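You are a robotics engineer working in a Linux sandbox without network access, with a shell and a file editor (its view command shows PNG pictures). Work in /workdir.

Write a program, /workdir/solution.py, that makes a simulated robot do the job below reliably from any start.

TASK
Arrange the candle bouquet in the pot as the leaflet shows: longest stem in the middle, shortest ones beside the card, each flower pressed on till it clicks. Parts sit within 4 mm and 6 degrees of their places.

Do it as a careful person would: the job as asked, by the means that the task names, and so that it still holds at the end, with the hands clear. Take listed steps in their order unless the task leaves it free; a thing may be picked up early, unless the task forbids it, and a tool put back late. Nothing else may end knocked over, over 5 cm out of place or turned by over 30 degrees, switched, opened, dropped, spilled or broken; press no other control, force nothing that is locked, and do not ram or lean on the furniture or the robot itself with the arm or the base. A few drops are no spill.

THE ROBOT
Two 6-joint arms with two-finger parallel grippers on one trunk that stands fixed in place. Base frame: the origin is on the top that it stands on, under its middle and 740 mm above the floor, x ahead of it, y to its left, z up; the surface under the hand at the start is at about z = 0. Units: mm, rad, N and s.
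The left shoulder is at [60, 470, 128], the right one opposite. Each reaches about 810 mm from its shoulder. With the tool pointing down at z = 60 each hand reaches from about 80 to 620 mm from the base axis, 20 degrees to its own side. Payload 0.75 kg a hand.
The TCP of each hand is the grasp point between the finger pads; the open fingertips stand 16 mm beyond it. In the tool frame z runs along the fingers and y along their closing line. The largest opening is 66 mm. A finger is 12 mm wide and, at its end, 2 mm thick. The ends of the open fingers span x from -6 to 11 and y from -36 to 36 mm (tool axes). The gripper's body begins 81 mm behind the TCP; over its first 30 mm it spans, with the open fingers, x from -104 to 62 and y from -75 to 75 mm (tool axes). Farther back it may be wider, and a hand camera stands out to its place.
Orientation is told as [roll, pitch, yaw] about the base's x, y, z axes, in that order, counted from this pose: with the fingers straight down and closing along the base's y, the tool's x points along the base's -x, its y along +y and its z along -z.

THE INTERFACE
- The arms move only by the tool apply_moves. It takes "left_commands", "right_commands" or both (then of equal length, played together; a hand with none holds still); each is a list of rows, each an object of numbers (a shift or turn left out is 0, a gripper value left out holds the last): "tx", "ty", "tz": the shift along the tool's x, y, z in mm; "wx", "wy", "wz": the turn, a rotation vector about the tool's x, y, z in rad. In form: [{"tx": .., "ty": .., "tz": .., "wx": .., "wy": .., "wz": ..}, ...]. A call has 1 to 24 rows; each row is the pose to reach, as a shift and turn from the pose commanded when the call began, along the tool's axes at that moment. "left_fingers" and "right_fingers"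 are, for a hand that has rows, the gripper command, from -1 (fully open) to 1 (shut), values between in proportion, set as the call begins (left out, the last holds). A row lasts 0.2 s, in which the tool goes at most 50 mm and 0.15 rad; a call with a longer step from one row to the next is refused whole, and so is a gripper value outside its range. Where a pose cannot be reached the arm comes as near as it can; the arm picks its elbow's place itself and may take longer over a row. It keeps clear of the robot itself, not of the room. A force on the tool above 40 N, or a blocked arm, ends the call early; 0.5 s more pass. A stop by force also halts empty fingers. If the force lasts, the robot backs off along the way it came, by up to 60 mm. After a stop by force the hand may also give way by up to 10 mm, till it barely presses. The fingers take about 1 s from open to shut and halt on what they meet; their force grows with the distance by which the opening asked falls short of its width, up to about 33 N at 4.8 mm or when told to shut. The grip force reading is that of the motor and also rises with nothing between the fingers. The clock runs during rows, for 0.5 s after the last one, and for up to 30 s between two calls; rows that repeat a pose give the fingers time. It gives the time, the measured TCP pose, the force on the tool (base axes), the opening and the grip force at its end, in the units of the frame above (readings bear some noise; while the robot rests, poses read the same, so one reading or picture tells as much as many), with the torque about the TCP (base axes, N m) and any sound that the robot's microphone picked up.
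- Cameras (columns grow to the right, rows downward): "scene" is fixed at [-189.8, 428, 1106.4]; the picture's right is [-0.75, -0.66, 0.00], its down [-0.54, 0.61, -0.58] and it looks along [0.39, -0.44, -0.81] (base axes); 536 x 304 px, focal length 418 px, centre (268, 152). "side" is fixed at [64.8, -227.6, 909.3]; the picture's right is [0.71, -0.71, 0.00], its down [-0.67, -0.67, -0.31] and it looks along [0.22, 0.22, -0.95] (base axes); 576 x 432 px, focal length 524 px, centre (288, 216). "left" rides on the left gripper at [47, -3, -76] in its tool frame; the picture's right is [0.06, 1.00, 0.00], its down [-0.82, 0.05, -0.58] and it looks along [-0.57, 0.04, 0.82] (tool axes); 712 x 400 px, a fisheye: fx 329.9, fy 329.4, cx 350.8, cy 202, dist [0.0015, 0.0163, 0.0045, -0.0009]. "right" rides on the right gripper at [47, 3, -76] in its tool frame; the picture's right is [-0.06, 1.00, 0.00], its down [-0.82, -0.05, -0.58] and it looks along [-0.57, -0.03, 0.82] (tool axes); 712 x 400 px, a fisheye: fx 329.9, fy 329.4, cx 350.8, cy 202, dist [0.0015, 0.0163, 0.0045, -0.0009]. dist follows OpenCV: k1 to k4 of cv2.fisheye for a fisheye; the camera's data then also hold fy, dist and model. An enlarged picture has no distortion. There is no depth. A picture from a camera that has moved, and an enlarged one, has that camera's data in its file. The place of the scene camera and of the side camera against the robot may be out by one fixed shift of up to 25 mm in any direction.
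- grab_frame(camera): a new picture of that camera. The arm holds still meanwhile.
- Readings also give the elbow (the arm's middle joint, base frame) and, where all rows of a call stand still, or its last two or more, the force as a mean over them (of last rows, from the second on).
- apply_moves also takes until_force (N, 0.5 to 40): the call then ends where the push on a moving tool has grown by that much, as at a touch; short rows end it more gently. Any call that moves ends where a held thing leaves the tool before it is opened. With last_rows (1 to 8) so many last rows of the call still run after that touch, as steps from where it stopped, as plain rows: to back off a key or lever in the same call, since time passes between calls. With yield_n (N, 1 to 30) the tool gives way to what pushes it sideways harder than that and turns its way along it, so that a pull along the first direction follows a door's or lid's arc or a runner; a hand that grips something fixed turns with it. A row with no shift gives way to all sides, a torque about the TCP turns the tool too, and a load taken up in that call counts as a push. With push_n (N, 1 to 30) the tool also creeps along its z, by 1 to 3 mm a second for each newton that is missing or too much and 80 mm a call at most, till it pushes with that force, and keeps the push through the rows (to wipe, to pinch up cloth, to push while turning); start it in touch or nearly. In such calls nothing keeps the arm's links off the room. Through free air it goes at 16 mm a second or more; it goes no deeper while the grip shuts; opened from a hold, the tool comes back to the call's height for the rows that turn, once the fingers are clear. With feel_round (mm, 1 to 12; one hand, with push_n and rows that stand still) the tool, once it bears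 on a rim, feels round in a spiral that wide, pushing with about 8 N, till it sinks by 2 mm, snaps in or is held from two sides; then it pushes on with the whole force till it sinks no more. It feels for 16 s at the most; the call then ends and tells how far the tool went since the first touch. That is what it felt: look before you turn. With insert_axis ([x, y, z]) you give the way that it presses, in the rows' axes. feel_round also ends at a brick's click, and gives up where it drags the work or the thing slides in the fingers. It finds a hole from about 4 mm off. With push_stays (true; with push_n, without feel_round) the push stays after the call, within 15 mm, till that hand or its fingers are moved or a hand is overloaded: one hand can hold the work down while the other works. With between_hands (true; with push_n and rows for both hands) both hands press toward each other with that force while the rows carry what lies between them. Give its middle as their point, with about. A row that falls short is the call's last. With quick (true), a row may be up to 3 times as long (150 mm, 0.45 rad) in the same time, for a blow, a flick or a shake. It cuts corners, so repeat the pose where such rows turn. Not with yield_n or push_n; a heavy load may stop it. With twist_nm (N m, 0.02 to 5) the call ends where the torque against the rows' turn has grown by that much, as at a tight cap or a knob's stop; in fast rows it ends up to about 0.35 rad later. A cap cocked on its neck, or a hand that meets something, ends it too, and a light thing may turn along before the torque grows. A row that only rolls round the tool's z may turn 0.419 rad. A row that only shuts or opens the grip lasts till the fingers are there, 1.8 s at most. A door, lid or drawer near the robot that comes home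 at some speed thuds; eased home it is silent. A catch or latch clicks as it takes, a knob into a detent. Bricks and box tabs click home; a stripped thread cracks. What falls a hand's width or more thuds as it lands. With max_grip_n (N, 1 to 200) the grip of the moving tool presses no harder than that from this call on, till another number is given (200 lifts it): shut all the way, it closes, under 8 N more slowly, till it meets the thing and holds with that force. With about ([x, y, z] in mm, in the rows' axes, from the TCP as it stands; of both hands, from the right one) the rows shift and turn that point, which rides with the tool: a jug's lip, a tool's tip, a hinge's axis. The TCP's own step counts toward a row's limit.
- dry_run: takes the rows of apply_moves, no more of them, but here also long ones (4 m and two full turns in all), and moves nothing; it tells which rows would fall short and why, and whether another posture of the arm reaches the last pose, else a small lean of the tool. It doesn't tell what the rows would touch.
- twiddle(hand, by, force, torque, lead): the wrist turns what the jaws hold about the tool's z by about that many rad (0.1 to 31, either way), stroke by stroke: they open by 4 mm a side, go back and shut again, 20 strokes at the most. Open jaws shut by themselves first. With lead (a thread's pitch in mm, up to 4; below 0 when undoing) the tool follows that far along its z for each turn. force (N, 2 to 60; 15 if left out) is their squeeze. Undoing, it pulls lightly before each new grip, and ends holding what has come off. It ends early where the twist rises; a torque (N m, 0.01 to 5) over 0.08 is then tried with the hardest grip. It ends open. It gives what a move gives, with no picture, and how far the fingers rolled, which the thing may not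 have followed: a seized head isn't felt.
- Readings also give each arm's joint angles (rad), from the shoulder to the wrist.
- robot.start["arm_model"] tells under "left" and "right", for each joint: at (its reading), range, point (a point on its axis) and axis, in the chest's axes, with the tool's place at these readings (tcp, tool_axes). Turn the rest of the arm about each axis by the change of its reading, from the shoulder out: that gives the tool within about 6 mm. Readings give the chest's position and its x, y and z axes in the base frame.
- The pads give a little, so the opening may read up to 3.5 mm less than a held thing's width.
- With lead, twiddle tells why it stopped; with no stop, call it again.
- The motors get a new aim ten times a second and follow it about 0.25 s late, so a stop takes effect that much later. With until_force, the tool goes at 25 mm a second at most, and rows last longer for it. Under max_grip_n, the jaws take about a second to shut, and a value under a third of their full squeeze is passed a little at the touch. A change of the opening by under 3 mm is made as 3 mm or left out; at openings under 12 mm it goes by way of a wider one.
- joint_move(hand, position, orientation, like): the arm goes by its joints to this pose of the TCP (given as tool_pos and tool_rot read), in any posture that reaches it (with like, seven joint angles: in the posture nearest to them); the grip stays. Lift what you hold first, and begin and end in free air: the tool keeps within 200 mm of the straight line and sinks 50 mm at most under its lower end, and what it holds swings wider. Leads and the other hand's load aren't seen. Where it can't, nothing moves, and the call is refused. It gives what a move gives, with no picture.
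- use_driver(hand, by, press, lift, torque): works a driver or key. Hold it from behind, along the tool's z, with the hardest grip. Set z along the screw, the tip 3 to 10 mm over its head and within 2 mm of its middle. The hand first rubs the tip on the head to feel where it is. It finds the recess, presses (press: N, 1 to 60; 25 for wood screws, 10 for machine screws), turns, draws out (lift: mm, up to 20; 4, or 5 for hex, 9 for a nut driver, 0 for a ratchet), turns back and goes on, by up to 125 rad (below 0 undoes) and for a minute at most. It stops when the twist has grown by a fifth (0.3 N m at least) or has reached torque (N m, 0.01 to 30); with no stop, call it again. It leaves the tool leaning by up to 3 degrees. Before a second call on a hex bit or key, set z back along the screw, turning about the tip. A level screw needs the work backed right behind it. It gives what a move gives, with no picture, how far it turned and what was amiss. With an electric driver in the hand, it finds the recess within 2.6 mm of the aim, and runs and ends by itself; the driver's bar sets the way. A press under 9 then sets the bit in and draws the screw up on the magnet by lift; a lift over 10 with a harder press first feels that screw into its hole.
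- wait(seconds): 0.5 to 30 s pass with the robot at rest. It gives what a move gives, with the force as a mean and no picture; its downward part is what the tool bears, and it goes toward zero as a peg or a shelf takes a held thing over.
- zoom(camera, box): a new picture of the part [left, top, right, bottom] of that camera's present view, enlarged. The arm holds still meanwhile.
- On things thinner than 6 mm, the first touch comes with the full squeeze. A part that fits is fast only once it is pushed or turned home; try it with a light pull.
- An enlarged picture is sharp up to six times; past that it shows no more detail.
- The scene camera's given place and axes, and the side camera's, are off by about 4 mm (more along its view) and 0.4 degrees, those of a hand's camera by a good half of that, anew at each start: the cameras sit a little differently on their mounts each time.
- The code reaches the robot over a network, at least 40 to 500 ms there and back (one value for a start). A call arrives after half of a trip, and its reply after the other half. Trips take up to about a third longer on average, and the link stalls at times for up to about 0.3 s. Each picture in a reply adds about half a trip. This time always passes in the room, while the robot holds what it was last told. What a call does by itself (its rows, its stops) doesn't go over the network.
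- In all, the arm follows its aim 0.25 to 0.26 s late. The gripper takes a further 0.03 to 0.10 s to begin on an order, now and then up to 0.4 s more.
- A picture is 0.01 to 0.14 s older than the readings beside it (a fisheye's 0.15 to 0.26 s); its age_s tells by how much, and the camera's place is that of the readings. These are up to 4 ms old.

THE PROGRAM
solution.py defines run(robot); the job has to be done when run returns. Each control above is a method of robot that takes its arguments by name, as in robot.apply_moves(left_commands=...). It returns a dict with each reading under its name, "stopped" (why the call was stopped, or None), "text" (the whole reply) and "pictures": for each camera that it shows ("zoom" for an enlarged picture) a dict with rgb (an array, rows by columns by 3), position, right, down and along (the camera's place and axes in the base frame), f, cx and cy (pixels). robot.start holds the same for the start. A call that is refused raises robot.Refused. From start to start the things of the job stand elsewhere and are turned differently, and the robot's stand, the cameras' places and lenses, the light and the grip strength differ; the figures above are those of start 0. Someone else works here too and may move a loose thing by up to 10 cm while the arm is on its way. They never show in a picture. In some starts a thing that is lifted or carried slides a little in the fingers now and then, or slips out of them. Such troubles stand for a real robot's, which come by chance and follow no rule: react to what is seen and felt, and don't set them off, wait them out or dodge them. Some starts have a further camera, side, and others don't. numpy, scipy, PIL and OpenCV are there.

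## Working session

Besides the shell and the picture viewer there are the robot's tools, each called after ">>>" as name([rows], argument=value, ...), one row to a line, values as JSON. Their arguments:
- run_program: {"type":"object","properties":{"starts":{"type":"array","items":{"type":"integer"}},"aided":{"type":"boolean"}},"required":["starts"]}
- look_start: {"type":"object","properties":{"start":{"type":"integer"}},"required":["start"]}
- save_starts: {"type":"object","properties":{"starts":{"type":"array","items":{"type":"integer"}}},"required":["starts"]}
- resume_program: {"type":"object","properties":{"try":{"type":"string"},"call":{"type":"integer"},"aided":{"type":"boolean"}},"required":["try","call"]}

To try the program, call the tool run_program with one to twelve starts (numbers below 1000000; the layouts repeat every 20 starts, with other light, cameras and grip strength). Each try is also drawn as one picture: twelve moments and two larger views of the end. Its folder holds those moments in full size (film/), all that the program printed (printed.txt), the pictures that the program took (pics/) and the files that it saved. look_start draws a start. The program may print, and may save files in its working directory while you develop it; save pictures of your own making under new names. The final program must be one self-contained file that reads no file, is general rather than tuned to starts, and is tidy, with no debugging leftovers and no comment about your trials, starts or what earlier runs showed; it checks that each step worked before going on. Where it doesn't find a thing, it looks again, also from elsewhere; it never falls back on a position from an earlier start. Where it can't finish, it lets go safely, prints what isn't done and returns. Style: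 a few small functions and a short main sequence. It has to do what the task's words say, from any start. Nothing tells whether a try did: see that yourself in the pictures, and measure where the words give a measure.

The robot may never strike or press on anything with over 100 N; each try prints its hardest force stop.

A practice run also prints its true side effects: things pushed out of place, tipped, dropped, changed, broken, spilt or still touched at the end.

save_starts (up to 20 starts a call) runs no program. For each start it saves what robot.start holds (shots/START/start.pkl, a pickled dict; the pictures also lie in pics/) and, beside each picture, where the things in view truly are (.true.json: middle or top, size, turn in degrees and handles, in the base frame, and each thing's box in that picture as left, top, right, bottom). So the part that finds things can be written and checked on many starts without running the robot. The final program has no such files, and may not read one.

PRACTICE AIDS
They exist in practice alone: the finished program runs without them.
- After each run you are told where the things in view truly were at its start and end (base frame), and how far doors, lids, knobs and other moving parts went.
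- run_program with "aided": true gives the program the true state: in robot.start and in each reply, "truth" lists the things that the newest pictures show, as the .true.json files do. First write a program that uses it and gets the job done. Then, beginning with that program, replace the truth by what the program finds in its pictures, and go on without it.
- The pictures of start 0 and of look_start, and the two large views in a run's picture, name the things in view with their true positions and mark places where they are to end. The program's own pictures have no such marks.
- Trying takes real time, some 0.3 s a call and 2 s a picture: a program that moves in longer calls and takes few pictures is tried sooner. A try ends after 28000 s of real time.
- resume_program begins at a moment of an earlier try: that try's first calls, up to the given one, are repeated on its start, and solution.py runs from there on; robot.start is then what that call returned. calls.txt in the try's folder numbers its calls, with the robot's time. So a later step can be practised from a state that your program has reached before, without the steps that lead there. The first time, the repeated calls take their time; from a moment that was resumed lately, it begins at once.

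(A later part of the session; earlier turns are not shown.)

View /tmp/m.png

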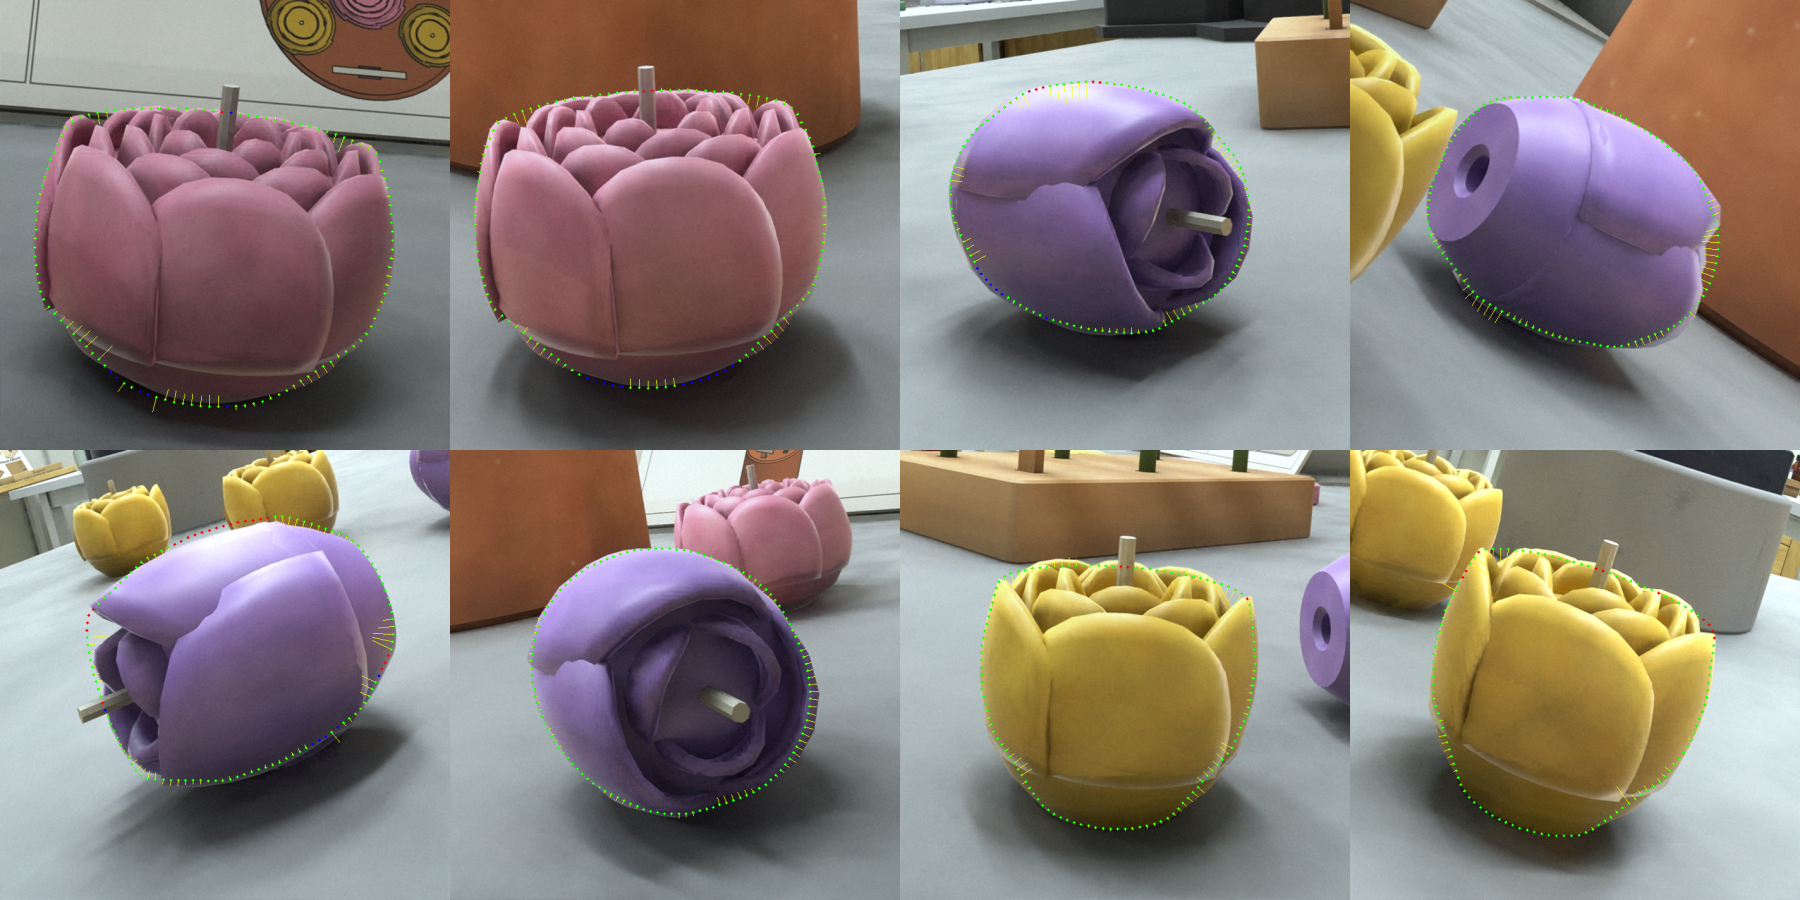

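```bash
cd /workdir && ls -la . src dev && cat mk.sh && cat src/a_geometry.py src/b_kit.py
```

```text
.:
total 76
drwxr-xr-x  8 agent agent  4096 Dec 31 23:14 .
drwxr-xr-x 22 root  root   4096 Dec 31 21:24 ..
drwxr-xr-x  2 agent agent  4096 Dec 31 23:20 dev
-rwxr-xr-x  1 agent agent    55 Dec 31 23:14 mk.sh
drwxr-xr-x  2 agent agent  4096 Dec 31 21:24 pics
drwxr-xr-x 14 agent agent  4096 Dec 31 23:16 runs
drwxr-xr-x 22 agent agent  4096 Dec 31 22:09 shots
-rw-r--r--  1 agent agent 35888 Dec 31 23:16 solution.py
drwxr-xr-x  2 agent agent  4096 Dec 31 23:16 src
drwxr-xr-x  3 agent agent  4096 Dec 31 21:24 start0

dev:
total 76
drwxr-xr-x 2 agent agent 4096 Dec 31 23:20 .
drwxr-xr-x 8 agent agent 4096 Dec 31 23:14 ..
-rw-r--r-- 1 agent agent 4847 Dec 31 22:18 base.py
-rw-r--r-- 1 agent agent 1145 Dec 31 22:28 dyn.py
-rw-r--r-- 1 agent agent  727 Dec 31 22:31 dyn2.py
-rw-r--r-- 1 agent agent 1017 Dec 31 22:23 kin1.py
-rw-r--r-- 1 agent agent 2866 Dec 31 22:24 kin2.py
-rw-r--r-- 1 agent agent 2070 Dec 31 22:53 kin3.py
-rw-r--r-- 1 agent agent 7039 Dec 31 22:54 lib.py
-rw-r--r-- 1 agent agent  817 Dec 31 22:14 mont.py
-rw-r--r-- 1 agent agent 1290 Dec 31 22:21 pot1.py
-rw-r--r-- 1 agent agent 5150 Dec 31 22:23 pot2.py
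-rw-r--r-- 1 agent agent 2291 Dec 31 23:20 prof.py
-rw-r--r-- 1 agent agent 2682 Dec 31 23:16 rec.py
-rw-r--r-- 1 agent agent 3639 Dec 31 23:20 sim.py
-rw-r--r-- 1 agent agent 2040 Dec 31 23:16 t1.py

src:
total 52
drwxr-xr-x 2 agent agent 4096 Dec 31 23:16 .
drwxr-xr-x 8 agent agent 4096 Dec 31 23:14 ..
-rw-r--r-- 1 agent agent 2118 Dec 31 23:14 a_geometry.py
-rw-r--r-- 1 agent agent 4593 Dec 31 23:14 b_kit.py
-rw-r--r-- 1 agent agent 5987 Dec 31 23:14 c_arm.py
-rw-r--r-- 1 agent agent 3505 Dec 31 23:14 d_move.py
-rw-r--r-- 1 agent agent 5451 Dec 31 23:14 e_plan.py
-rw-r--r-- 1 agent agent 9554 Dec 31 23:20 f_see.py
#!/bin/bash
cd /workdir; cat src/*.py $@ > solution.py
"""Arrange the candle bouquet in the pot, in the order of the leaflet.

Both arms are calibrated on the pot and the parts are found with the hand cameras.
Each part is then carried over its place, lined up in pictures from two sides, set
in, and looked at again. Lengths are in mm; a pose is a 4 x 4 matrix.
"""
from dataclasses import dataclass
from itertools import product

import cv2
import numpy as np
from numpy.linalg import inv, norm
from scipy import ndimage
from scipy.spatial.transform import Rotation

RANDOM = np.random.default_rng(0)


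class Trouble(Exception):
    """A step did not work."""


# ---------------------------------------------------------------- geometry

def unit(v):
    return v / (norm(v, axis=-1, keepdims=True) + 1e-12)


def shift(v):
    pose = np.tile(np.eye(4), np.shape(v)[:-1] + (1, 1))
    pose[..., :3, 3] = v
    return pose


def rise(height):
    return shift(np.multiply.outer(height, [0, 0, 1]))


def spin(angle, i=0, j=1):
    pose = np.tile(np.eye(4), np.shape(angle) + (1, 1))
    pose[..., i, i] = pose[..., j, j] = np.cos(angle)
    pose[..., j, i], pose[..., i, j] = np.sin(angle), -np.sin(angle)
    return pose


def pitch(angle):
    return spin(angle, 2, 0)


def twist(v):
    """The pose with this shift and rotation vector."""
    pose = shift(v[:3])
    pose[:3, :3] = cv2.Rodrigues(np.array(v[3:], float))[0]
    return pose


def untwist(pose):
    return np.r_[pose[:3, 3], Rotation.from_matrix(pose[:3, :3]).as_rotvec()]


def carry(pose, points):
    return np.asarray(points, float) @ np.swapaxes(pose[..., :3, :3], -1, -2) + pose[..., None, :3, 3]


def pointing(origin, axis):
    """The pose at origin with its z along axis and its y level."""
    lean = np.arctan2(norm(axis[:2]), axis[2])
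    return shift(origin) @ spin(np.arctan2(axis[1], axis[0])) @ pitch(lean)


def nearest_turn(pose, other):
    """pose, turned about its z to be as like other as it can."""
    m = inv(pose) @ other
    return pose @ spin(np.arctan2(m[1, 0] - m[0, 1], m[0, 0] + m[1, 1]))


def grid(*axes):
    return np.stack(np.meshgrid(*axes, indexing='ij'), -1)


# ---------------------------------------------------------------- the kit

@dataclass(eq=False)
class Kind:
    """A sort of thing. Its origin is at its foot (the pot's: on its top), z along its axis."""
    name: str
    colour: str
    shapes: list                # (colour, convex pieces whose joint outline shows in it)
    solids: list                # (radius, z0, z1) or (half x, half y, z0, z1)
    length: float = 0
    grasps: np.ndarray = None   # tool poses in the thing's axes: [way of holding, turn about z]
    widths: np.ndarray = None   # what lies between the fingers, for each way of holding


@dataclass(eq=False)
class Thing:
    kind: Kind
    pose: np.ndarray

    @property
    def middle(self):
        return (self.pose @ rise(self.kind.length / 2))[:3, 3]


def lathe(*profile):
    """Points of a solid of revolution, from (radius, height) pairs."""
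    a = np.linspace(0, 2 * np.pi, 36, endpoint=False)
    return np.vstack([np.c_[r * np.cos(a), r * np.sin(a), 0 * a + z] for r, z in profile])


def brick(x, y, *heights):
    return grid([-x, x], [-y, y], heights).reshape(-1, 3)


def holds(heights, tilts, depths, offsets=(0,)):
    """Tool poses that pinch the z axis along y, leaning by tilts from pointing down it."""
    return np.array([shift([x, 0, z]) @ pitch(np.pi - np.radians(tilt)) @ spin(roll) @ shift([-3.7, 0, -depth])
                     for z, tilt, depth, x, roll in product(heights, tilts, depths, offsets, (0, np.pi))])


TURNS = spin(np.radians(np.arange(0, 360, 10)))


def stem(name, top):
    pieces = [lathe((2.2, 0), (3.5, 1.3), (3.5, top - 18)), lathe((3.5, top - 18), (8, top - 11), (8, top - 9)),
              lathe((2.5, top - 9), (2.5, top - 1.5), (1.6, top))]
    solids = [(3.5, 0, top), (8, top - 25, top - 9), (12, top - 19, top - 12)]
    heights = np.arange(40, top - 35, 4 if top < 100 else 11)
    ways = np.r_[holds(heights, (45, 55, 65, 75, 90), [7]), holds(heights, [90], [12.5])]
    return Kind(name, 'green', [('green', pieces)], solids, top, TURNS @ ways[:, None], np.full(len(ways), 7))


def flower(name, colour, top, waist, *profile):
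    radius = max(r for r, _ in profile)
    ways = holds([waist], range(0, 141, 10), [6])
    solids = [(radius, 6, profile[-1][1]), (radius - 6, 0, top)]
    return Kind(name, colour, [(colour, [lathe(*profile)])], solids, top, TURNS @ ways[:, None],
                np.full(len(ways), 2 * radius))


def greeting_pick():
    faces = holds([53], range(0, 101, 10), [7], (-14, 0))
    edges = holds([53], (45, 60), [7])
    ways = np.r_[faces, spin(np.pi) @ faces, spin(np.pi / 2) @ edges, spin(-np.pi / 2) @ edges]
    widths = np.r_[[4] * 2 * len(faces), [42] * 2 * len(edges)]
    shapes = [('white', [brick(21, 2, 42, 64)]), ('wood', [brick(5, 2, 0, 42)])]
    return Kind('greeting pick', 'white', shapes, [(21, 2, 42, 64), (5, 2, 0, 42)], 64, ways[:, None], widths)


def hole(x, y):
    return 'hole', [lathe((3.78, -1.83)) + [x, y, 0], lathe((5.4, 0)) + [x, y, 0]]


def slot(x, y):
    return 'hole', [brick(5.3, 2.3, -1.3) + [x, y, 0], brick(6.6, 3.6, 0) + [x, y, 0]]


LONG, MEDIUM, SHORT = stem('long stem', 160), stem('medium stem', 122), stem('short stem', 84)
PEONY = flower('peony', 'pink', 39, 19, (12, 0), (19, 7), (22.5, 14), (23, 20), (22, 28), (19, 32))
TULIP = flower('tulip', 'purple', 45, 18, (9, 0), (14, 6), (17, 16), (16.5, 26), (13, 38))
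ROSE = flower('rose', 'yellow', 37, 17, (10, 0), (16, 6), (19, 16), (18.5, 24), (16, 30))
CARD = greeting_pick()
HOLES = [(LONG, PEONY, 0, 4), (MEDIUM, TULIP, 34, 32), (MEDIUM, TULIP, -34, 32),
         (SHORT, ROSE, 38, -20), (SHORT, ROSE, -38, -20)]
SLOT, HOLE_DEPTH, SLOT_DEPTH, PEG, POT_TOP = (0, -46), 30, 22, 9, 75
POT = Kind('pot', 'clay', [('clay', [lathe((61.9, -72.6), (62, -3.3), (58.7, 0))]), slot(*SLOT)]
           + [hole(x, y) for _, _, x, y in HOLES], [(62, -POT_TOP, 0)])
BLOCK = Kind('block', 'wood', [], [(85, 55, 0, 28)], 28)


def distance(thing, points):
    """How far the points are from the thing's surface."""
    back = inv(thing.pose).astype(np.float32)
    x, y, z = (back[:3, :3] @ points.reshape(-1, 3).T.astype(np.float32) + back[:3, 3:])
    radial, result = np.sqrt(x * x + y * y), np.inf
    for *half, z0, z1 in thing.kind.solids:
        side = radial - half[0] if len(half) == 1 else np.maximum(abs(x) - half[0], abs(y) - half[1])
        end = np.maximum(z0 - z, z - z1)
        corner = np.sqrt(side * side + end * end)
        result = np.minimum(result, np.where((side > 0) & (end > 0), corner, np.maximum(side, end)))
    return result.reshape(points.shape[:-1])
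```

```bash
cd /workdir && cat src/c_arm.py src/d_move.py
```

```text
# ---------------------------------------------------------------- an arm

SIDES = {'left': -1, 'right': 1}
LOWEST = np.array([-3.0, -1.75, 0.3, -2.95, -1.75, -2.95])
HIGHEST = np.array([3.0, 1.17, 3.0, 2.95, 2.1, 2.95])
SAG = np.array([0, 16, 6, 0, 2, 0]) / 1e3               # how far the joints rest beyond their command
FRICTION = np.array([3, 13, 5, 3.5, 3.5, 3.5]) / 1e3    # how far they trail it
# The spread of what calibration finds: joint zeros, base, wrist give, camera place and turn.
SPREAD = np.r_[np.radians([1, 1, 1, 3, 3, 3]), 6, 6, 6, np.radians([.4, .4]), 2, 2, 2, np.radians([.3] * 3)]
DOWNWARD = np.diag([-1., 1, -1])
OPEN = 66


def links(side, q):
    """The poses of the elbow, the wrist and the tool at joint angles q."""
    q = np.moveaxis(q, -1, 0)
    elbow = shift([60, -470 * side, 128]) @ spin(side * q[0]) @ pitch(q[1]) @ shift([60, 0, 300]) @ pitch(q[2])
    wrist = elbow @ rise(300) @ spin(side * q[3])
    return elbow, wrist, wrist @ pitch(q[4]) @ spin(side * q[5]) @ rise(199.8)


def joints(side, tool, near):
    """The joint angles for a tool pose, with the wrist turned over if that is nearer to near."""
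    x, y, z = np.moveaxis(tool[..., :3, 3] - 199.8 * tool[..., :3, 2] - [60, -470 * side, 128], -1, 0)
    upper, crook, heading = np.hypot(60, 300), np.arctan2(60, 300), np.arctan2(y, x)
    bend = np.arccos(np.clip((x * x + y * y + z * z - upper ** 2 - 300 ** 2) / (600 * upper), -1, 1))
    lift = np.arctan2(np.hypot(x, y), z) - np.arctan2(300 * np.sin(bend), upper + 300 * np.cos(bend))
    m = pitch(-lift - bend) @ spin(-heading) @ tool
    q = np.stack([side * heading, lift - crook, bend + crook, side * np.arctan2(m[..., 1, 2], m[..., 0, 2]),
                  np.arccos(np.clip(m[..., 2, 2], -1, 1)), side * np.arctan2(m[..., 2, 1], -m[..., 2, 0])], -1)
    over = q * [1, 1, 1, 1, -1, 1] - np.pi * np.sign(q) * [0, 0, 0, 1, 0, 1]
    here, there = (norm(v - near, axis=-1) + 9 * (slack(v) < 0) for v in (q, over))
    return np.where((there < here)[..., None], over, q)


def slack(q):
    """How far the joints are from their limits."""
    return np.minimum(q - LOWEST, HIGHEST - q).min(-1)


def hand_balls(gap):
    """Balls (x, y, z, radius) that fill the hand, in the tool's axes."""
    balls = [(-1.5, y, -86, 23) for y in range(-57, 58, 19)]
    balls += [(-80, 0, -111, 37), (-45, 0, -108, 24), (47, 0, -81, 16), (28, 0, -81, 14),
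              (-9, 0, -125, 38), (-9, 0, -160, 38), (0, 0, -200, 44)]
    for z in (15.3, 10, 4, -3, -11, -21, -33, -46, -60):
        radius = min(1 + .2 * (16.5 - z), 14)
        x0, x1 = np.interp(z, [-72, -47, 16.5], [-22, -29, -1.2]), np.interp(z, [-72, -48, -33, 16.5], [22, 29, 19.5, 8.7])
        balls += [(x, s * (gap / 2 + radius), z, radius) for x in np.linspace(x0 + .8 * radius, x1 - .8 * radius, 3)
                  for s in (-1, 1)]
    return np.array(balls)


def lens(picture):
    pose = shift(picture['position'])
    pose[:3, :3] = np.c_[picture['right'], picture['down'], picture['along']]
    return pose


class Arm:
    def __init__(self, robot, hand):
        self.robot, self.hand, self.side, self.reply = robot, hand, SIDES[hand], robot.start
        self.camera = robot.start['pictures'][hand]
        self.mount = inv(self.reading()) @ lens(self.camera)
        self.calibration, self.bias = np.zeros(len(SPREAD)), np.zeros(6)
        self.command, self.opening = self.q - SAG, OPEN
        self.load = None        # the thing held, with its pose in the tool's axes
        self.white = None       # the camera's colour cast

    def read(self, name):
        return self.reply[f'{self.hand}_{name}']

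    def reading(self):
        pose = shift(self.read('tool_pos'))
        pose[:3, :3] = Rotation.from_euler('xyz', self.read('tool_rot')).as_matrix() @ DOWNWARD
        return pose

    @property
    def q(self):
        return joints(self.side, self.reading(), np.delete(self.read('joint angles'), 2))

    def play(self, q, calibration):
        """By how much the joints truly stand beyond their readings q."""
        _, wrist, tool = links(self.side, q)
        torque = np.cross(.095 * tool[..., :3, 2] - .008 * tool[..., :3, 0], [0, 0, -8.8])
        play = np.zeros(q.shape) + calibration[:6]
        play[..., 3] += (.0105 + calibration[9]) * (torque * wrist[..., :3, 2]).sum(-1) * self.side
        play[..., 4] += (.0105 + calibration[10]) * (torque * wrist[..., :3, 1]).sum(-1)
        return play

    def tool(self, q=None):
        """The true pose of the tool, now or at joint readings q."""
        q = self.q if q is None else q
        return shift(self.calibration[6:9]) @ links(self.side, q + self.play(q, self.calibration))[2]

    def eye(self, q):
        """The true pose of the camera at joint readings q."""
        return self.tool(q) @ shift(self.calibration[11:14]) @ self.mount @ twist(np.r_[0, 0, 0, self.calibration[14:]])

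    def solve(self, tool, near=None):
        """The joint readings at which the tool truly has this pose."""
        q = joints(self.side, shift(-self.calibration[6:9]) @ tool, self.command if near is None else near)
        return q - self.play(q - self.calibration[:6], self.calibration)

    def balls(self, q, gap, load=None):
        """Centres and radii of balls that fill the forearm, the hand and its load."""
        balls = hand_balls(gap)
        for *half, z0, z1 in load.kind.solids if load else ():
            radius = max(half)
            ends = min(z0 + radius, (z0 + z1) / 2), max(z1 - radius, (z0 + z1) / 2)
            centres = (load.pose @ rise(np.linspace(*ends, int((ends[1] - ends[0]) / 12) + 1)))[:, :3, 3]
            balls = np.r_[balls, np.c_[centres, [radius] * len(centres)]]
        elbow, _, tool = shift(self.calibration[6:9]) @ np.array(links(self.side, q + self.calibration[:6]))
        forearm = carry(elbow, np.outer(range(0, 300, 50), [0, 0, 1]))
        return np.concatenate([forearm, carry(tool, balls[:, :3])], -2), np.r_[[42] * 6, balls[:, 3]]

    def call(self, control, **arguments):
        """Run a control of the robot; a stop or a refusal is a trouble."""
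        try:
            self.reply = getattr(self.robot, control)(**arguments)
        except self.robot.Refused as refusal:
            raise Trouble(f'refused: {refusal}')
        if self.reply['stopped']:
            self.command = self.q - SAG
            raise Trouble(self.reply['stopped'])

    def swing(self, q):
        """Go straight in joint space."""
        self.command = q - SAG
        pose = links(self.side, self.command)[2]
        self.call('joint_move', hand=self.hand, position=pose[:3, 3].tolist(), like=np.insert(self.command, 2, 0).tolist(),
                  orientation=Rotation.from_matrix(pose[:3, :3] @ DOWNWARD).as_euler('xyz').tolist())

    def glide(self, way, step, rest=0):
        """Command the joint angles of way in turn, in rows of about step mm."""
        start, commands = inv(links(self.side, self.command)[2]), [self.command]
        for q in way:
            move = untwist(inv(links(self.side, commands[-1])[2]) @ links(self.side, q)[2])
            count = max(norm(move[:3]), 300 * norm(move[3:])) / step
            commands += list(np.linspace(commands[-1], q, int(min(count, 20 / len(way) - 1)) + 2)[1:])
        rows = [dict(zip(('tx', 'ty', 'tz', 'wx', 'wy', 'wz'), untwist(start @ pose).tolist()))
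                for pose in links(self.side, np.array(commands[1:] + commands[-1:] * rest))[2]]
        before, self.command = self.command, commands[-1]
        self.call('apply_moves', **{f'{self.hand}_commands': rows, f'{self.hand}_fingers': 1 - 2 * self.opening / OPEN})

    def grip(self, opening):
        self.opening = opening
        self.glide([self.command], 1, rest=3)

    def reach(self, tool):
        q = self.solve(tool)
        if slack(q) < -.04:
            raise Trouble('out of reach')
        return q

    def slide(self, tool, step=10):
        """Go straight to a pose nearby, leading each joint by its friction."""
        now = self.tool()
        move = untwist(inv(now) @ tool)
        way = np.array([self.reach(now @ twist(move * share)) for share in (.25, .5, .75, 1)])
        self.glide(way - SAG + self.bias + np.clip(way[-1] - self.q, -FRICTION, FRICTION), step, rest=2)

    def settle(self, tool, back, tolerance=1., tries=3):
        """Come to a pose from a little way back, so that every joint arrives moving."""
        q = self.reach(tool)
        run = q - self.solve(shift(back) @ tool, q)
        run = np.sign(run) * np.maximum(abs(run), 2.5 * FRICTION)
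        for _ in range(tries):
            self.glide([q - run - SAG + self.bias, q - SAG + self.bias + np.sign(run) * FRICTION], 8, rest=2)
            if norm((self.tool()[:3, 3] - tool[:3, 3]) * [1, 1, .5]) < tolerance:
                return
            self.bias = np.clip(self.bias + .5 * (q - self.q), -FRICTION, FRICTION)

    def lower(self, tool, force, step=5):
        """Sink to a pose, holding the line, till there or bearing with force; True at a click."""
        for _ in range(40):
            height = self.tool()[2, 3] - tool[2, 3]
            if height < 1 or self.read('force')[2] > force:
                break
            level, below = self.reach(rise(height) @ tool), self.reach(rise(max(height - step, 0)) @ tool)
            self.glide([self.command + .6 * (level - self.q) + below - level], 2)
            if 'snap' in self.reply.get('heard', ''):
                return True
        return False
```

```bash
cd /workdir && cat src/e_plan.py src/f_see.py
```

```text
# ---------------------------------------------------------------- planning

class Room:
    """What the arms have to keep clear of."""

    def __init__(self, robot):
        self.arms = [Arm(robot, hand) for hand in SIDES]
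        self.pot = None
        self.loose, self.placed = [], []
        self.unseen = 190       # the height up to which anything may stand, till the table has been seen
        self.far, self.left = 480, 0

    def other(self, arm):
        return self.arms[arm is self.arms[0]]

    def things(self, but=None):
        return [thing for thing in [self.pot] + self.placed + self.loose if thing and thing is not but]

    def space(self, points, things):
        """The free space round points: to the things, the table, the leaflet, other kits and the trunk."""
        x, y, z = np.moveaxis(points.astype(np.float32), -1, 0)
        trunk = np.hypot(x, y)
        free = [z - self.unseen, .8 * (self.far - x) + .58 * z, np.maximum(self.left - y, z - 100), x + 150,
                600 - abs(y), trunk - 28, np.maximum(trunk - 58, z - 70)]
        return np.minimum.reduce(free + [distance(thing, points) for thing in things])

    def clearance(self, arm, q, gap, things, load=None):
        centres, radii = arm.balls(q, gap, load)
        return (self.space(centres, things) - radii).min(-1)

    def apart(self, arm, q):
        """How far the arm at q is from the other arm."""
        other = self.other(arm)
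        (a, ra), (b, rb) = arm.balls(q, arm.opening, arm.load), other.balls(other.q[None], other.opening, other.load)
        a, ra, b, rb = a[:, ra > 5], ra[ra > 5], b[0, rb > 5], rb[rb > 5]
        square = (a * a).sum(-1)[..., None] + (b * b).sum(-1) - 2 * a @ b.T
        return (np.sqrt(abs(square)) - ra[:, None] - rb).min((1, 2))

    def safety(self, arm, q):
        gap = arm.read('finger_gap')
        return np.minimum(self.clearance(arm, q, gap, self.things(), arm.load), self.apart(arm, q) - 20)


def passable(room, arm, a, b, margins):
    """Whether the way from joint angles a to b is clear; near its ends it may be as tight as they are."""
    ends = arm.balls(np.linspace(a, b, 5), OPEN)[0]
    length = norm(np.diff(ends, axis=0), axis=-1).max(-1).sum()
    share = np.linspace(0, 1, int(length / 20) + 3)[1:-1]
    need = np.minimum(margins[0] + .1 * length * share, margins[1] + .1 * length * (1 - share)) - 3
    for part in (slice(1, None, 3), slice(None)):
        if len(share[part]) and (room.safety(arm, a + np.outer(share[part], b - a)) < np.minimum(need[part], 18)).any():
            return False
    return True


def route(room, arm, goal):
    """Joint angles that lead the arm to goal, by way of poses above and behind both ends."""
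    def exits(q):
        tool = arm.tool(q)
        home = unit([60, -470 * arm.side, tool[2, 3]] - tool[:3, 3])
        moves = [[0, 0, up] - back * tool[:3, 2] + inward * home
                 for up, back, inward in product((0, 40, 90, 160, 240), (0, 50), (0, 90, 200))]
        ways = np.r_[[q], arm.solve(shift(moves[1:]) @ tool, q)]
        margin = room.safety(arm, ways)
        return [(v, m) for i, (v, m) in enumerate(zip(ways, margin)) if i == 0 or slack(v) > 0 and m > 18]

    def way(i, j):
        return [out[0], out[i], back[j], back[0]]

    def cost(i, j):
        return norm(np.diff([q for q, _ in way(i, j)], axis=0) * [1, 1, 1, .3, .4, .2], axis=1).sum()

    out, back, known = exits(arm.q), exits(goal), {}
    for i, j in sorted(product(range(len(out)), range(len(back))), key=lambda pair: cost(*pair)):
        legs = [(key, a, b) for key, a, b in zip((('out', i), ('back', j), (i, j)), (out[0], back[j], out[i]),
                                                (out[i], back[0], back[j])) if a is not b]
        for key, a, b in legs:
            if key not in known:
                known[key] = passable(room, arm, a[0], b[0], (a[1], b[1]))
            if not known[key]:
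                break
        else:
            return [out[i][0]] * (i > 0) + [back[j][0]] * (j > 0) + [goal]
    raise Trouble('no free way for the arm')


def travel(room, arm, goal):
    for q in route(room, arm, goal):
        arm.swing(q)


def park(room, arm):
    rest = arm.solve(shift([300, -330 * arm.side, 330]) @ spin(.3 * arm.side) @ pitch(2.4), np.zeros(6))
    if abs(arm.q - rest).max() > .1:
        travel(room, arm, rest)


def opening(width):
    return np.minimum(width + 22, OPEN)


def rate(room, arm, part, pose, grasps=None, widths=None):
    """How well the arm can hold the part at pose, and come and go, in each grasp; and its joint angles."""
    grasps, widths = (part.kind.grasps, part.kind.widths) if grasps is None else (grasps, widths)
    tools, others = pose @ grasps, room.things(but=part)
    q = arm.solve(tools, np.zeros(6))
    stages = [(q, False)] + [(arm.solve(tools @ rise(-d), q), False) for d in (20, 45)]
    stages += [(arm.solve(rise(d) @ tools, q), True) for d in (20, 45)]
    score = np.min([np.minimum(60 * slack(v), 40 * (abs(v[..., 4]) - .1)) for v, _ in stages], 0)
    score[np.max([abs(v - q).max(-1) for v, _ in stages], 0) > .7] = -1
    for (v, shut), width in product(stages, np.unique(widths)):
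        live = (score > 0) & (widths == width)[:, None]
        things = others + [Thing(part.kind, pose)] * (not shut)
        score[live] = np.minimum(score[live], room.clearance(arm, v[live], width if shut else opening(width), things))
    return np.minimum(score, 9), q


# ---------------------------------------------------------------- seeing

# From which hue to which (degrees), and how strong.
COLOURS = {'clay': (14, 31.3, .6), 'wood': (31.3, 42.5, .45), 'yellow': (41, 68, .8), 'green': (70, 150, .4),
           'purple': (-130, -55, .3), 'pink': (-52, 16, .36)}


def tones(rgb):
    """Two colour differences and the brightness, all as logarithms."""
    r, g, b = np.moveaxis(np.log(cv2.GaussianBlur(rgb.astype(np.float32), (0, 0), .8) + 6), -1, 0)
    return np.dstack([r - (g + b) / 2, .866 * (g - b), np.maximum(np.maximum(r, g), b)])


def table_tone(rgb):
    tone = tones(rgb).reshape(-1, 3)
    grey = tone[(norm(tone[:, :2], axis=1) < .25) & (tone[:, 2] > np.percentile(tone[:, 2], 90) - .8)]
    return np.median(grey, 0)


def ramp(x, low, high):
    return np.clip((x - low) / (high - low), 0, 1)


def likeness(tone, colour):
    """How much these tones, taken against the table's, look like the colour."""
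    strength, light = np.hypot(tone[..., 0], tone[..., 1]), tone[..., 2]
    if colour == 'hole':
        return -light / .6
    if colour == 'dark':
        return ramp(light, -.55, -.7) * (1 - likeness(tone, 'green'))
    if colour == 'white':
        return ramp(strength, .35, .2) * np.clip(1 + 2.5 * light, 0, 2) ** 1.0
    hue, (low, high, usual) = np.degrees(np.arctan2(tone[..., 1], tone[..., 0])), COLOURS[colour]
    return ramp(np.minimum(hue - low, high - hue), -1.5, 1.5) * ramp(strength / usual, .2, .9)


def pixels(camera, x, y, z):
    """Where points, given in the camera's axes, are in its picture."""
    if camera.get('model') == 'fisheye':
        off = np.hypot(x, y) + 1e-9
        angle = np.arctan2(off, z)
        z = off / (angle * np.polyval([*camera['dist'][::-1], 1], angle * angle) + 1e-9)
    return np.stack([camera['cx'] + camera['f'] * x / z, camera['cy'] + camera.get('fy', camera['f']) * y / z], -1)


class View:
    """A picture from a hand camera: the whole frame, or enlarged round some points."""

    def __init__(self, arm, points=None):
        self.arm, self.q = arm, arm.q
        if points is None:
            self.camera = arm.robot.grab_frame(camera=arm.hand)['pictures'][arm.hand]
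        else:
            spots = pixels(arm.camera, *carry(inv(arm.eye(self.q)), points).T)
            size = np.array(arm.camera['rgb'].shape[1::-1])
            half = np.clip(np.ptp(spots, axis=0).max() / 2 + 25, 50, 195)
            centre = np.clip((spots.min(0) + spots.max(0)) / 2, half, size - half)
            box = np.r_[centre - half, centre + half].astype(int).tolist()
            self.camera = arm.robot.zoom(camera=arm.hand, box=box)['pictures']['zoom']
        rgb = self.camera.pop('rgb')
        if arm.white is None:
            arm.white = table_tone(rgb)
        self.tone = (tones(rgb) - arm.white).astype(np.float32)
        self.offset = inv(arm.reading() @ arm.mount) @ lens(self.camera)
        self.place()

    def place(self):
        self.pose = self.arm.eye(self.q) @ self.offset

    def project(self, points):
        return pixels(self.camera, *carry(inv(self.pose), points).T)

    def shows(self, spots):
        return ((spots > 2) & (spots < np.array(self.tone.shape[1::-1]) - 3)).all(-1)

    def sample(self, spots):
        spots = spots.astype(np.float32)
        return cv2.remap(self.tone, spots[..., 0], spots[..., 1], cv2.INTER_LINEAR, borderMode=cv2.BORDER_REPLICATE)


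def outline(view, pose, pieces, is_hole):
    """Points on the outline of convex pieces, or of a hole through them, with their normals in the picture."""
    hulls = []
    for piece in pieces:
        piece = carry(pose, piece)
        ring = piece[cv2.convexHull(view.project(piece).astype(np.float32), returnPoints=False)[:, 0]]
        corners = view.project(ring)
        sides = np.roll(corners, -1, 0) - corners
        arc = np.r_[0, np.cumsum(norm(sides, axis=1))]
        marks = np.linspace(0, arc[-1], int(np.clip(arc[-1] / 10, 16, 120)), endpoint=False)
        points = np.stack([np.interp(marks, arc, np.r_[v, v[0]]) for v in ring.T], 1)
        normals = unit(sides[:, ::-1] * [1, -1])
        hulls.append((points, normals[np.searchsorted(arc, marks, 'right') - 1], normals, (normals * corners).sum(1)))
    kept = []
    for hull in hulls:
        spots, keep = view.project(hull[0]), np.ones(len(hull[0]), bool)
        for other in hulls:
            if other is not hull:
                outside = (spots @ other[2].T - other[3]).max(1)
                keep &= outside < 0 if is_hole else outside > 2
        kept.append(np.c_[hull[0], hull[1]][keep & view.shows(spots)])
    return np.split(np.vstack(kept), [3], 1)


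def edges(view, pose, kind, reach):
    """Outline points, their normals in the picture, how far out the edge lies (nan: none) and whether a hand hides it."""
    found = []
    for colour, pieces in kind.shapes:
        points, normals = outline(view, pose, pieces, colour == 'hole')
        if not len(points):
            continue
        steps = np.arange(-26.5, 27) * reach / 20
        scale = view.camera['f'] / carry(inv(view.pose), points)[:, 2:]
        tone = view.sample(view.project(points)[:, None] + (steps * scale)[..., None] * normals[:, None])
        total = np.cumsum(likeness(tone, colour), 1)
        contrast = (2 * total[:, 6:47] - total[:, :41] - total[:, 12:53]) / 6
        if colour == 'hole':
            contrast *= likeness(tone, 'green').max(1, keepdims=True) < .5
        best = (contrast * (1 - .3 * np.linspace(-1, 1, 41) ** 2)).argmax(1)
        out = np.where(contrast.max(1) > .4, (best - 20) * reach / 20, np.nan)
        found.append(np.c_[points, normals, out, likeness(tone[:, 21:27], 'dark').mean(1) > .5])
    return np.vstack(found + [np.zeros((0, 7))])


def fit(thing, views, spread, pivot=0, shake=.05, reaches=(8, 5, 3, 2, 1.5)):
    """The thing's pose that brings its outline onto the edges in the views, and the share that then matches.

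    spread tells how far it may be off: sideways, up, in tilt and in turn, about the point pivot up its axis.
    shake tells how far each camera may be off, and the views are corrected by what is found.
    """
    centre = (thing.pose @ rise(pivot))[:3, 3]
    weight = 1 / np.r_[np.repeat(spread, [2, 1, 2, 1]), [shake] * 2 * len(views)] ** 2
    total, pose = np.zeros(len(weight)), thing.pose
    for reach in reaches:
        rows, gaps, shown = [], [], 0
        for i, view in enumerate(views):
            found = edges(view, pose, thing.kind, reach)
            shown += (np.isfinite(found[:, 5]) | (found[:, 6] == 0)).sum()
            points, normals, out = np.split(found[np.isfinite(found[:, 5]), :6], [3, 5], 1)
            local = carry(inv(view.pose), points)
            across = np.c_[normals, -(normals * local[:, :2]).sum(1) / local[:, 2]] @ view.pose[:3, :3].T
            rows.append(np.c_[across, np.cross(points - centre - total[:3], across), np.kron(np.eye(len(views))[i], normals)])
            gaps.append(out[:, 0])
        rows, gaps, step = np.vstack(rows), np.concatenate(gaps), np.zeros(len(weight))
        for scale in (reach, reach / 2, reach / 4, reach / 4):
            trust = rows.T / (1 + ((gaps - rows @ step) / scale) ** 2) ** 2
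            step = np.linalg.solve(trust @ rows + np.diag(weight), trust @ gaps - weight * total)
        total += step
        pose = shift(centre) @ twist(total[:6]) @ shift(-centre) @ thing.pose
        for view, nudge in zip(views, step[6:].reshape(-1, 2)):
            view.pose = view.pose @ shift(np.r_[-nudge, 0])
    return pose, np.exp(-(gaps - rows @ step) ** 2).sum() / max(shown, 30)


def sight(room, arm, eyes, points, things):
    """The share of the points that the arm's camera sees from each of the eyes."""
    other = room.other(arm)
    centres, radii = other.balls(other.q[None], other.read('finger_gap'))
    rays = points[:, None] + unit(eyes[:, None] - points)[:, :, None] * np.arange(6, 130, 6)[:, None]
    free = np.minimum.reduce([distance(thing, rays) - 2 for thing in things] + [rays[..., 2]])
    square = (rays * rays).sum(-1)[..., None] + (centres[0] ** 2).sum(-1) - 2 * rays @ centres[0].T
    return ((free > 0) & (square > radii ** 2).all(-1)).all(-1).mean(-1)


def turn_to(room, arm, points, slopes, known=(), things=(), closest=120):
    """Point the arm's camera at the points, from above by slopes (degrees) and across the known views."""
    middle, count = np.mean(points, 0), 3000
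    closest = max(closest, 3 * norm(points - middle, axis=1).max())
    away = RANDOM.uniform(closest, closest + 120, count)
    eyes = shift(middle) @ spin(RANDOM.uniform(0, 2 * np.pi, count)) @ pitch(np.radians(90 + RANDOM.uniform(*slopes, count)))
    eyes = eyes @ rise(-away)
    tools = eyes @ spin(RANDOM.normal(0, .6, count)) @ pitch(RANDOM.uniform(.35, .5, count)) @ shift(-arm.mount[:3, 3])
    q = arm.solve(tools)
    alike = np.max([abs(eyes[:, :3, 2] @ unit(middle - pose[:3, 3])) for pose in known] + [np.zeros(count)], 0)
    cost = 2 * alike ** 2 + (away - closest) / 300 + .08 * norm(q - arm.q, axis=1)
    good = np.flatnonzero((slack(q) > .05) & (abs(q[:, 4]) > .3))
    good = good[room.safety(arm, q[good]) > 18]
    good = good[np.argsort(cost[good])[:150]]
    cost[good] -= 3 * sight(room, arm, eyes[good, :3, 3], points, things)
    for i in good[np.argsort(cost[good])[:4]]:
        try:
            travel(room, arm, q[i])
        except Trouble:
            continue
        return arm.robot.wait(seconds=.5)
    raise Trouble(f'the {arm.hand} camera finds no place to look from')
```

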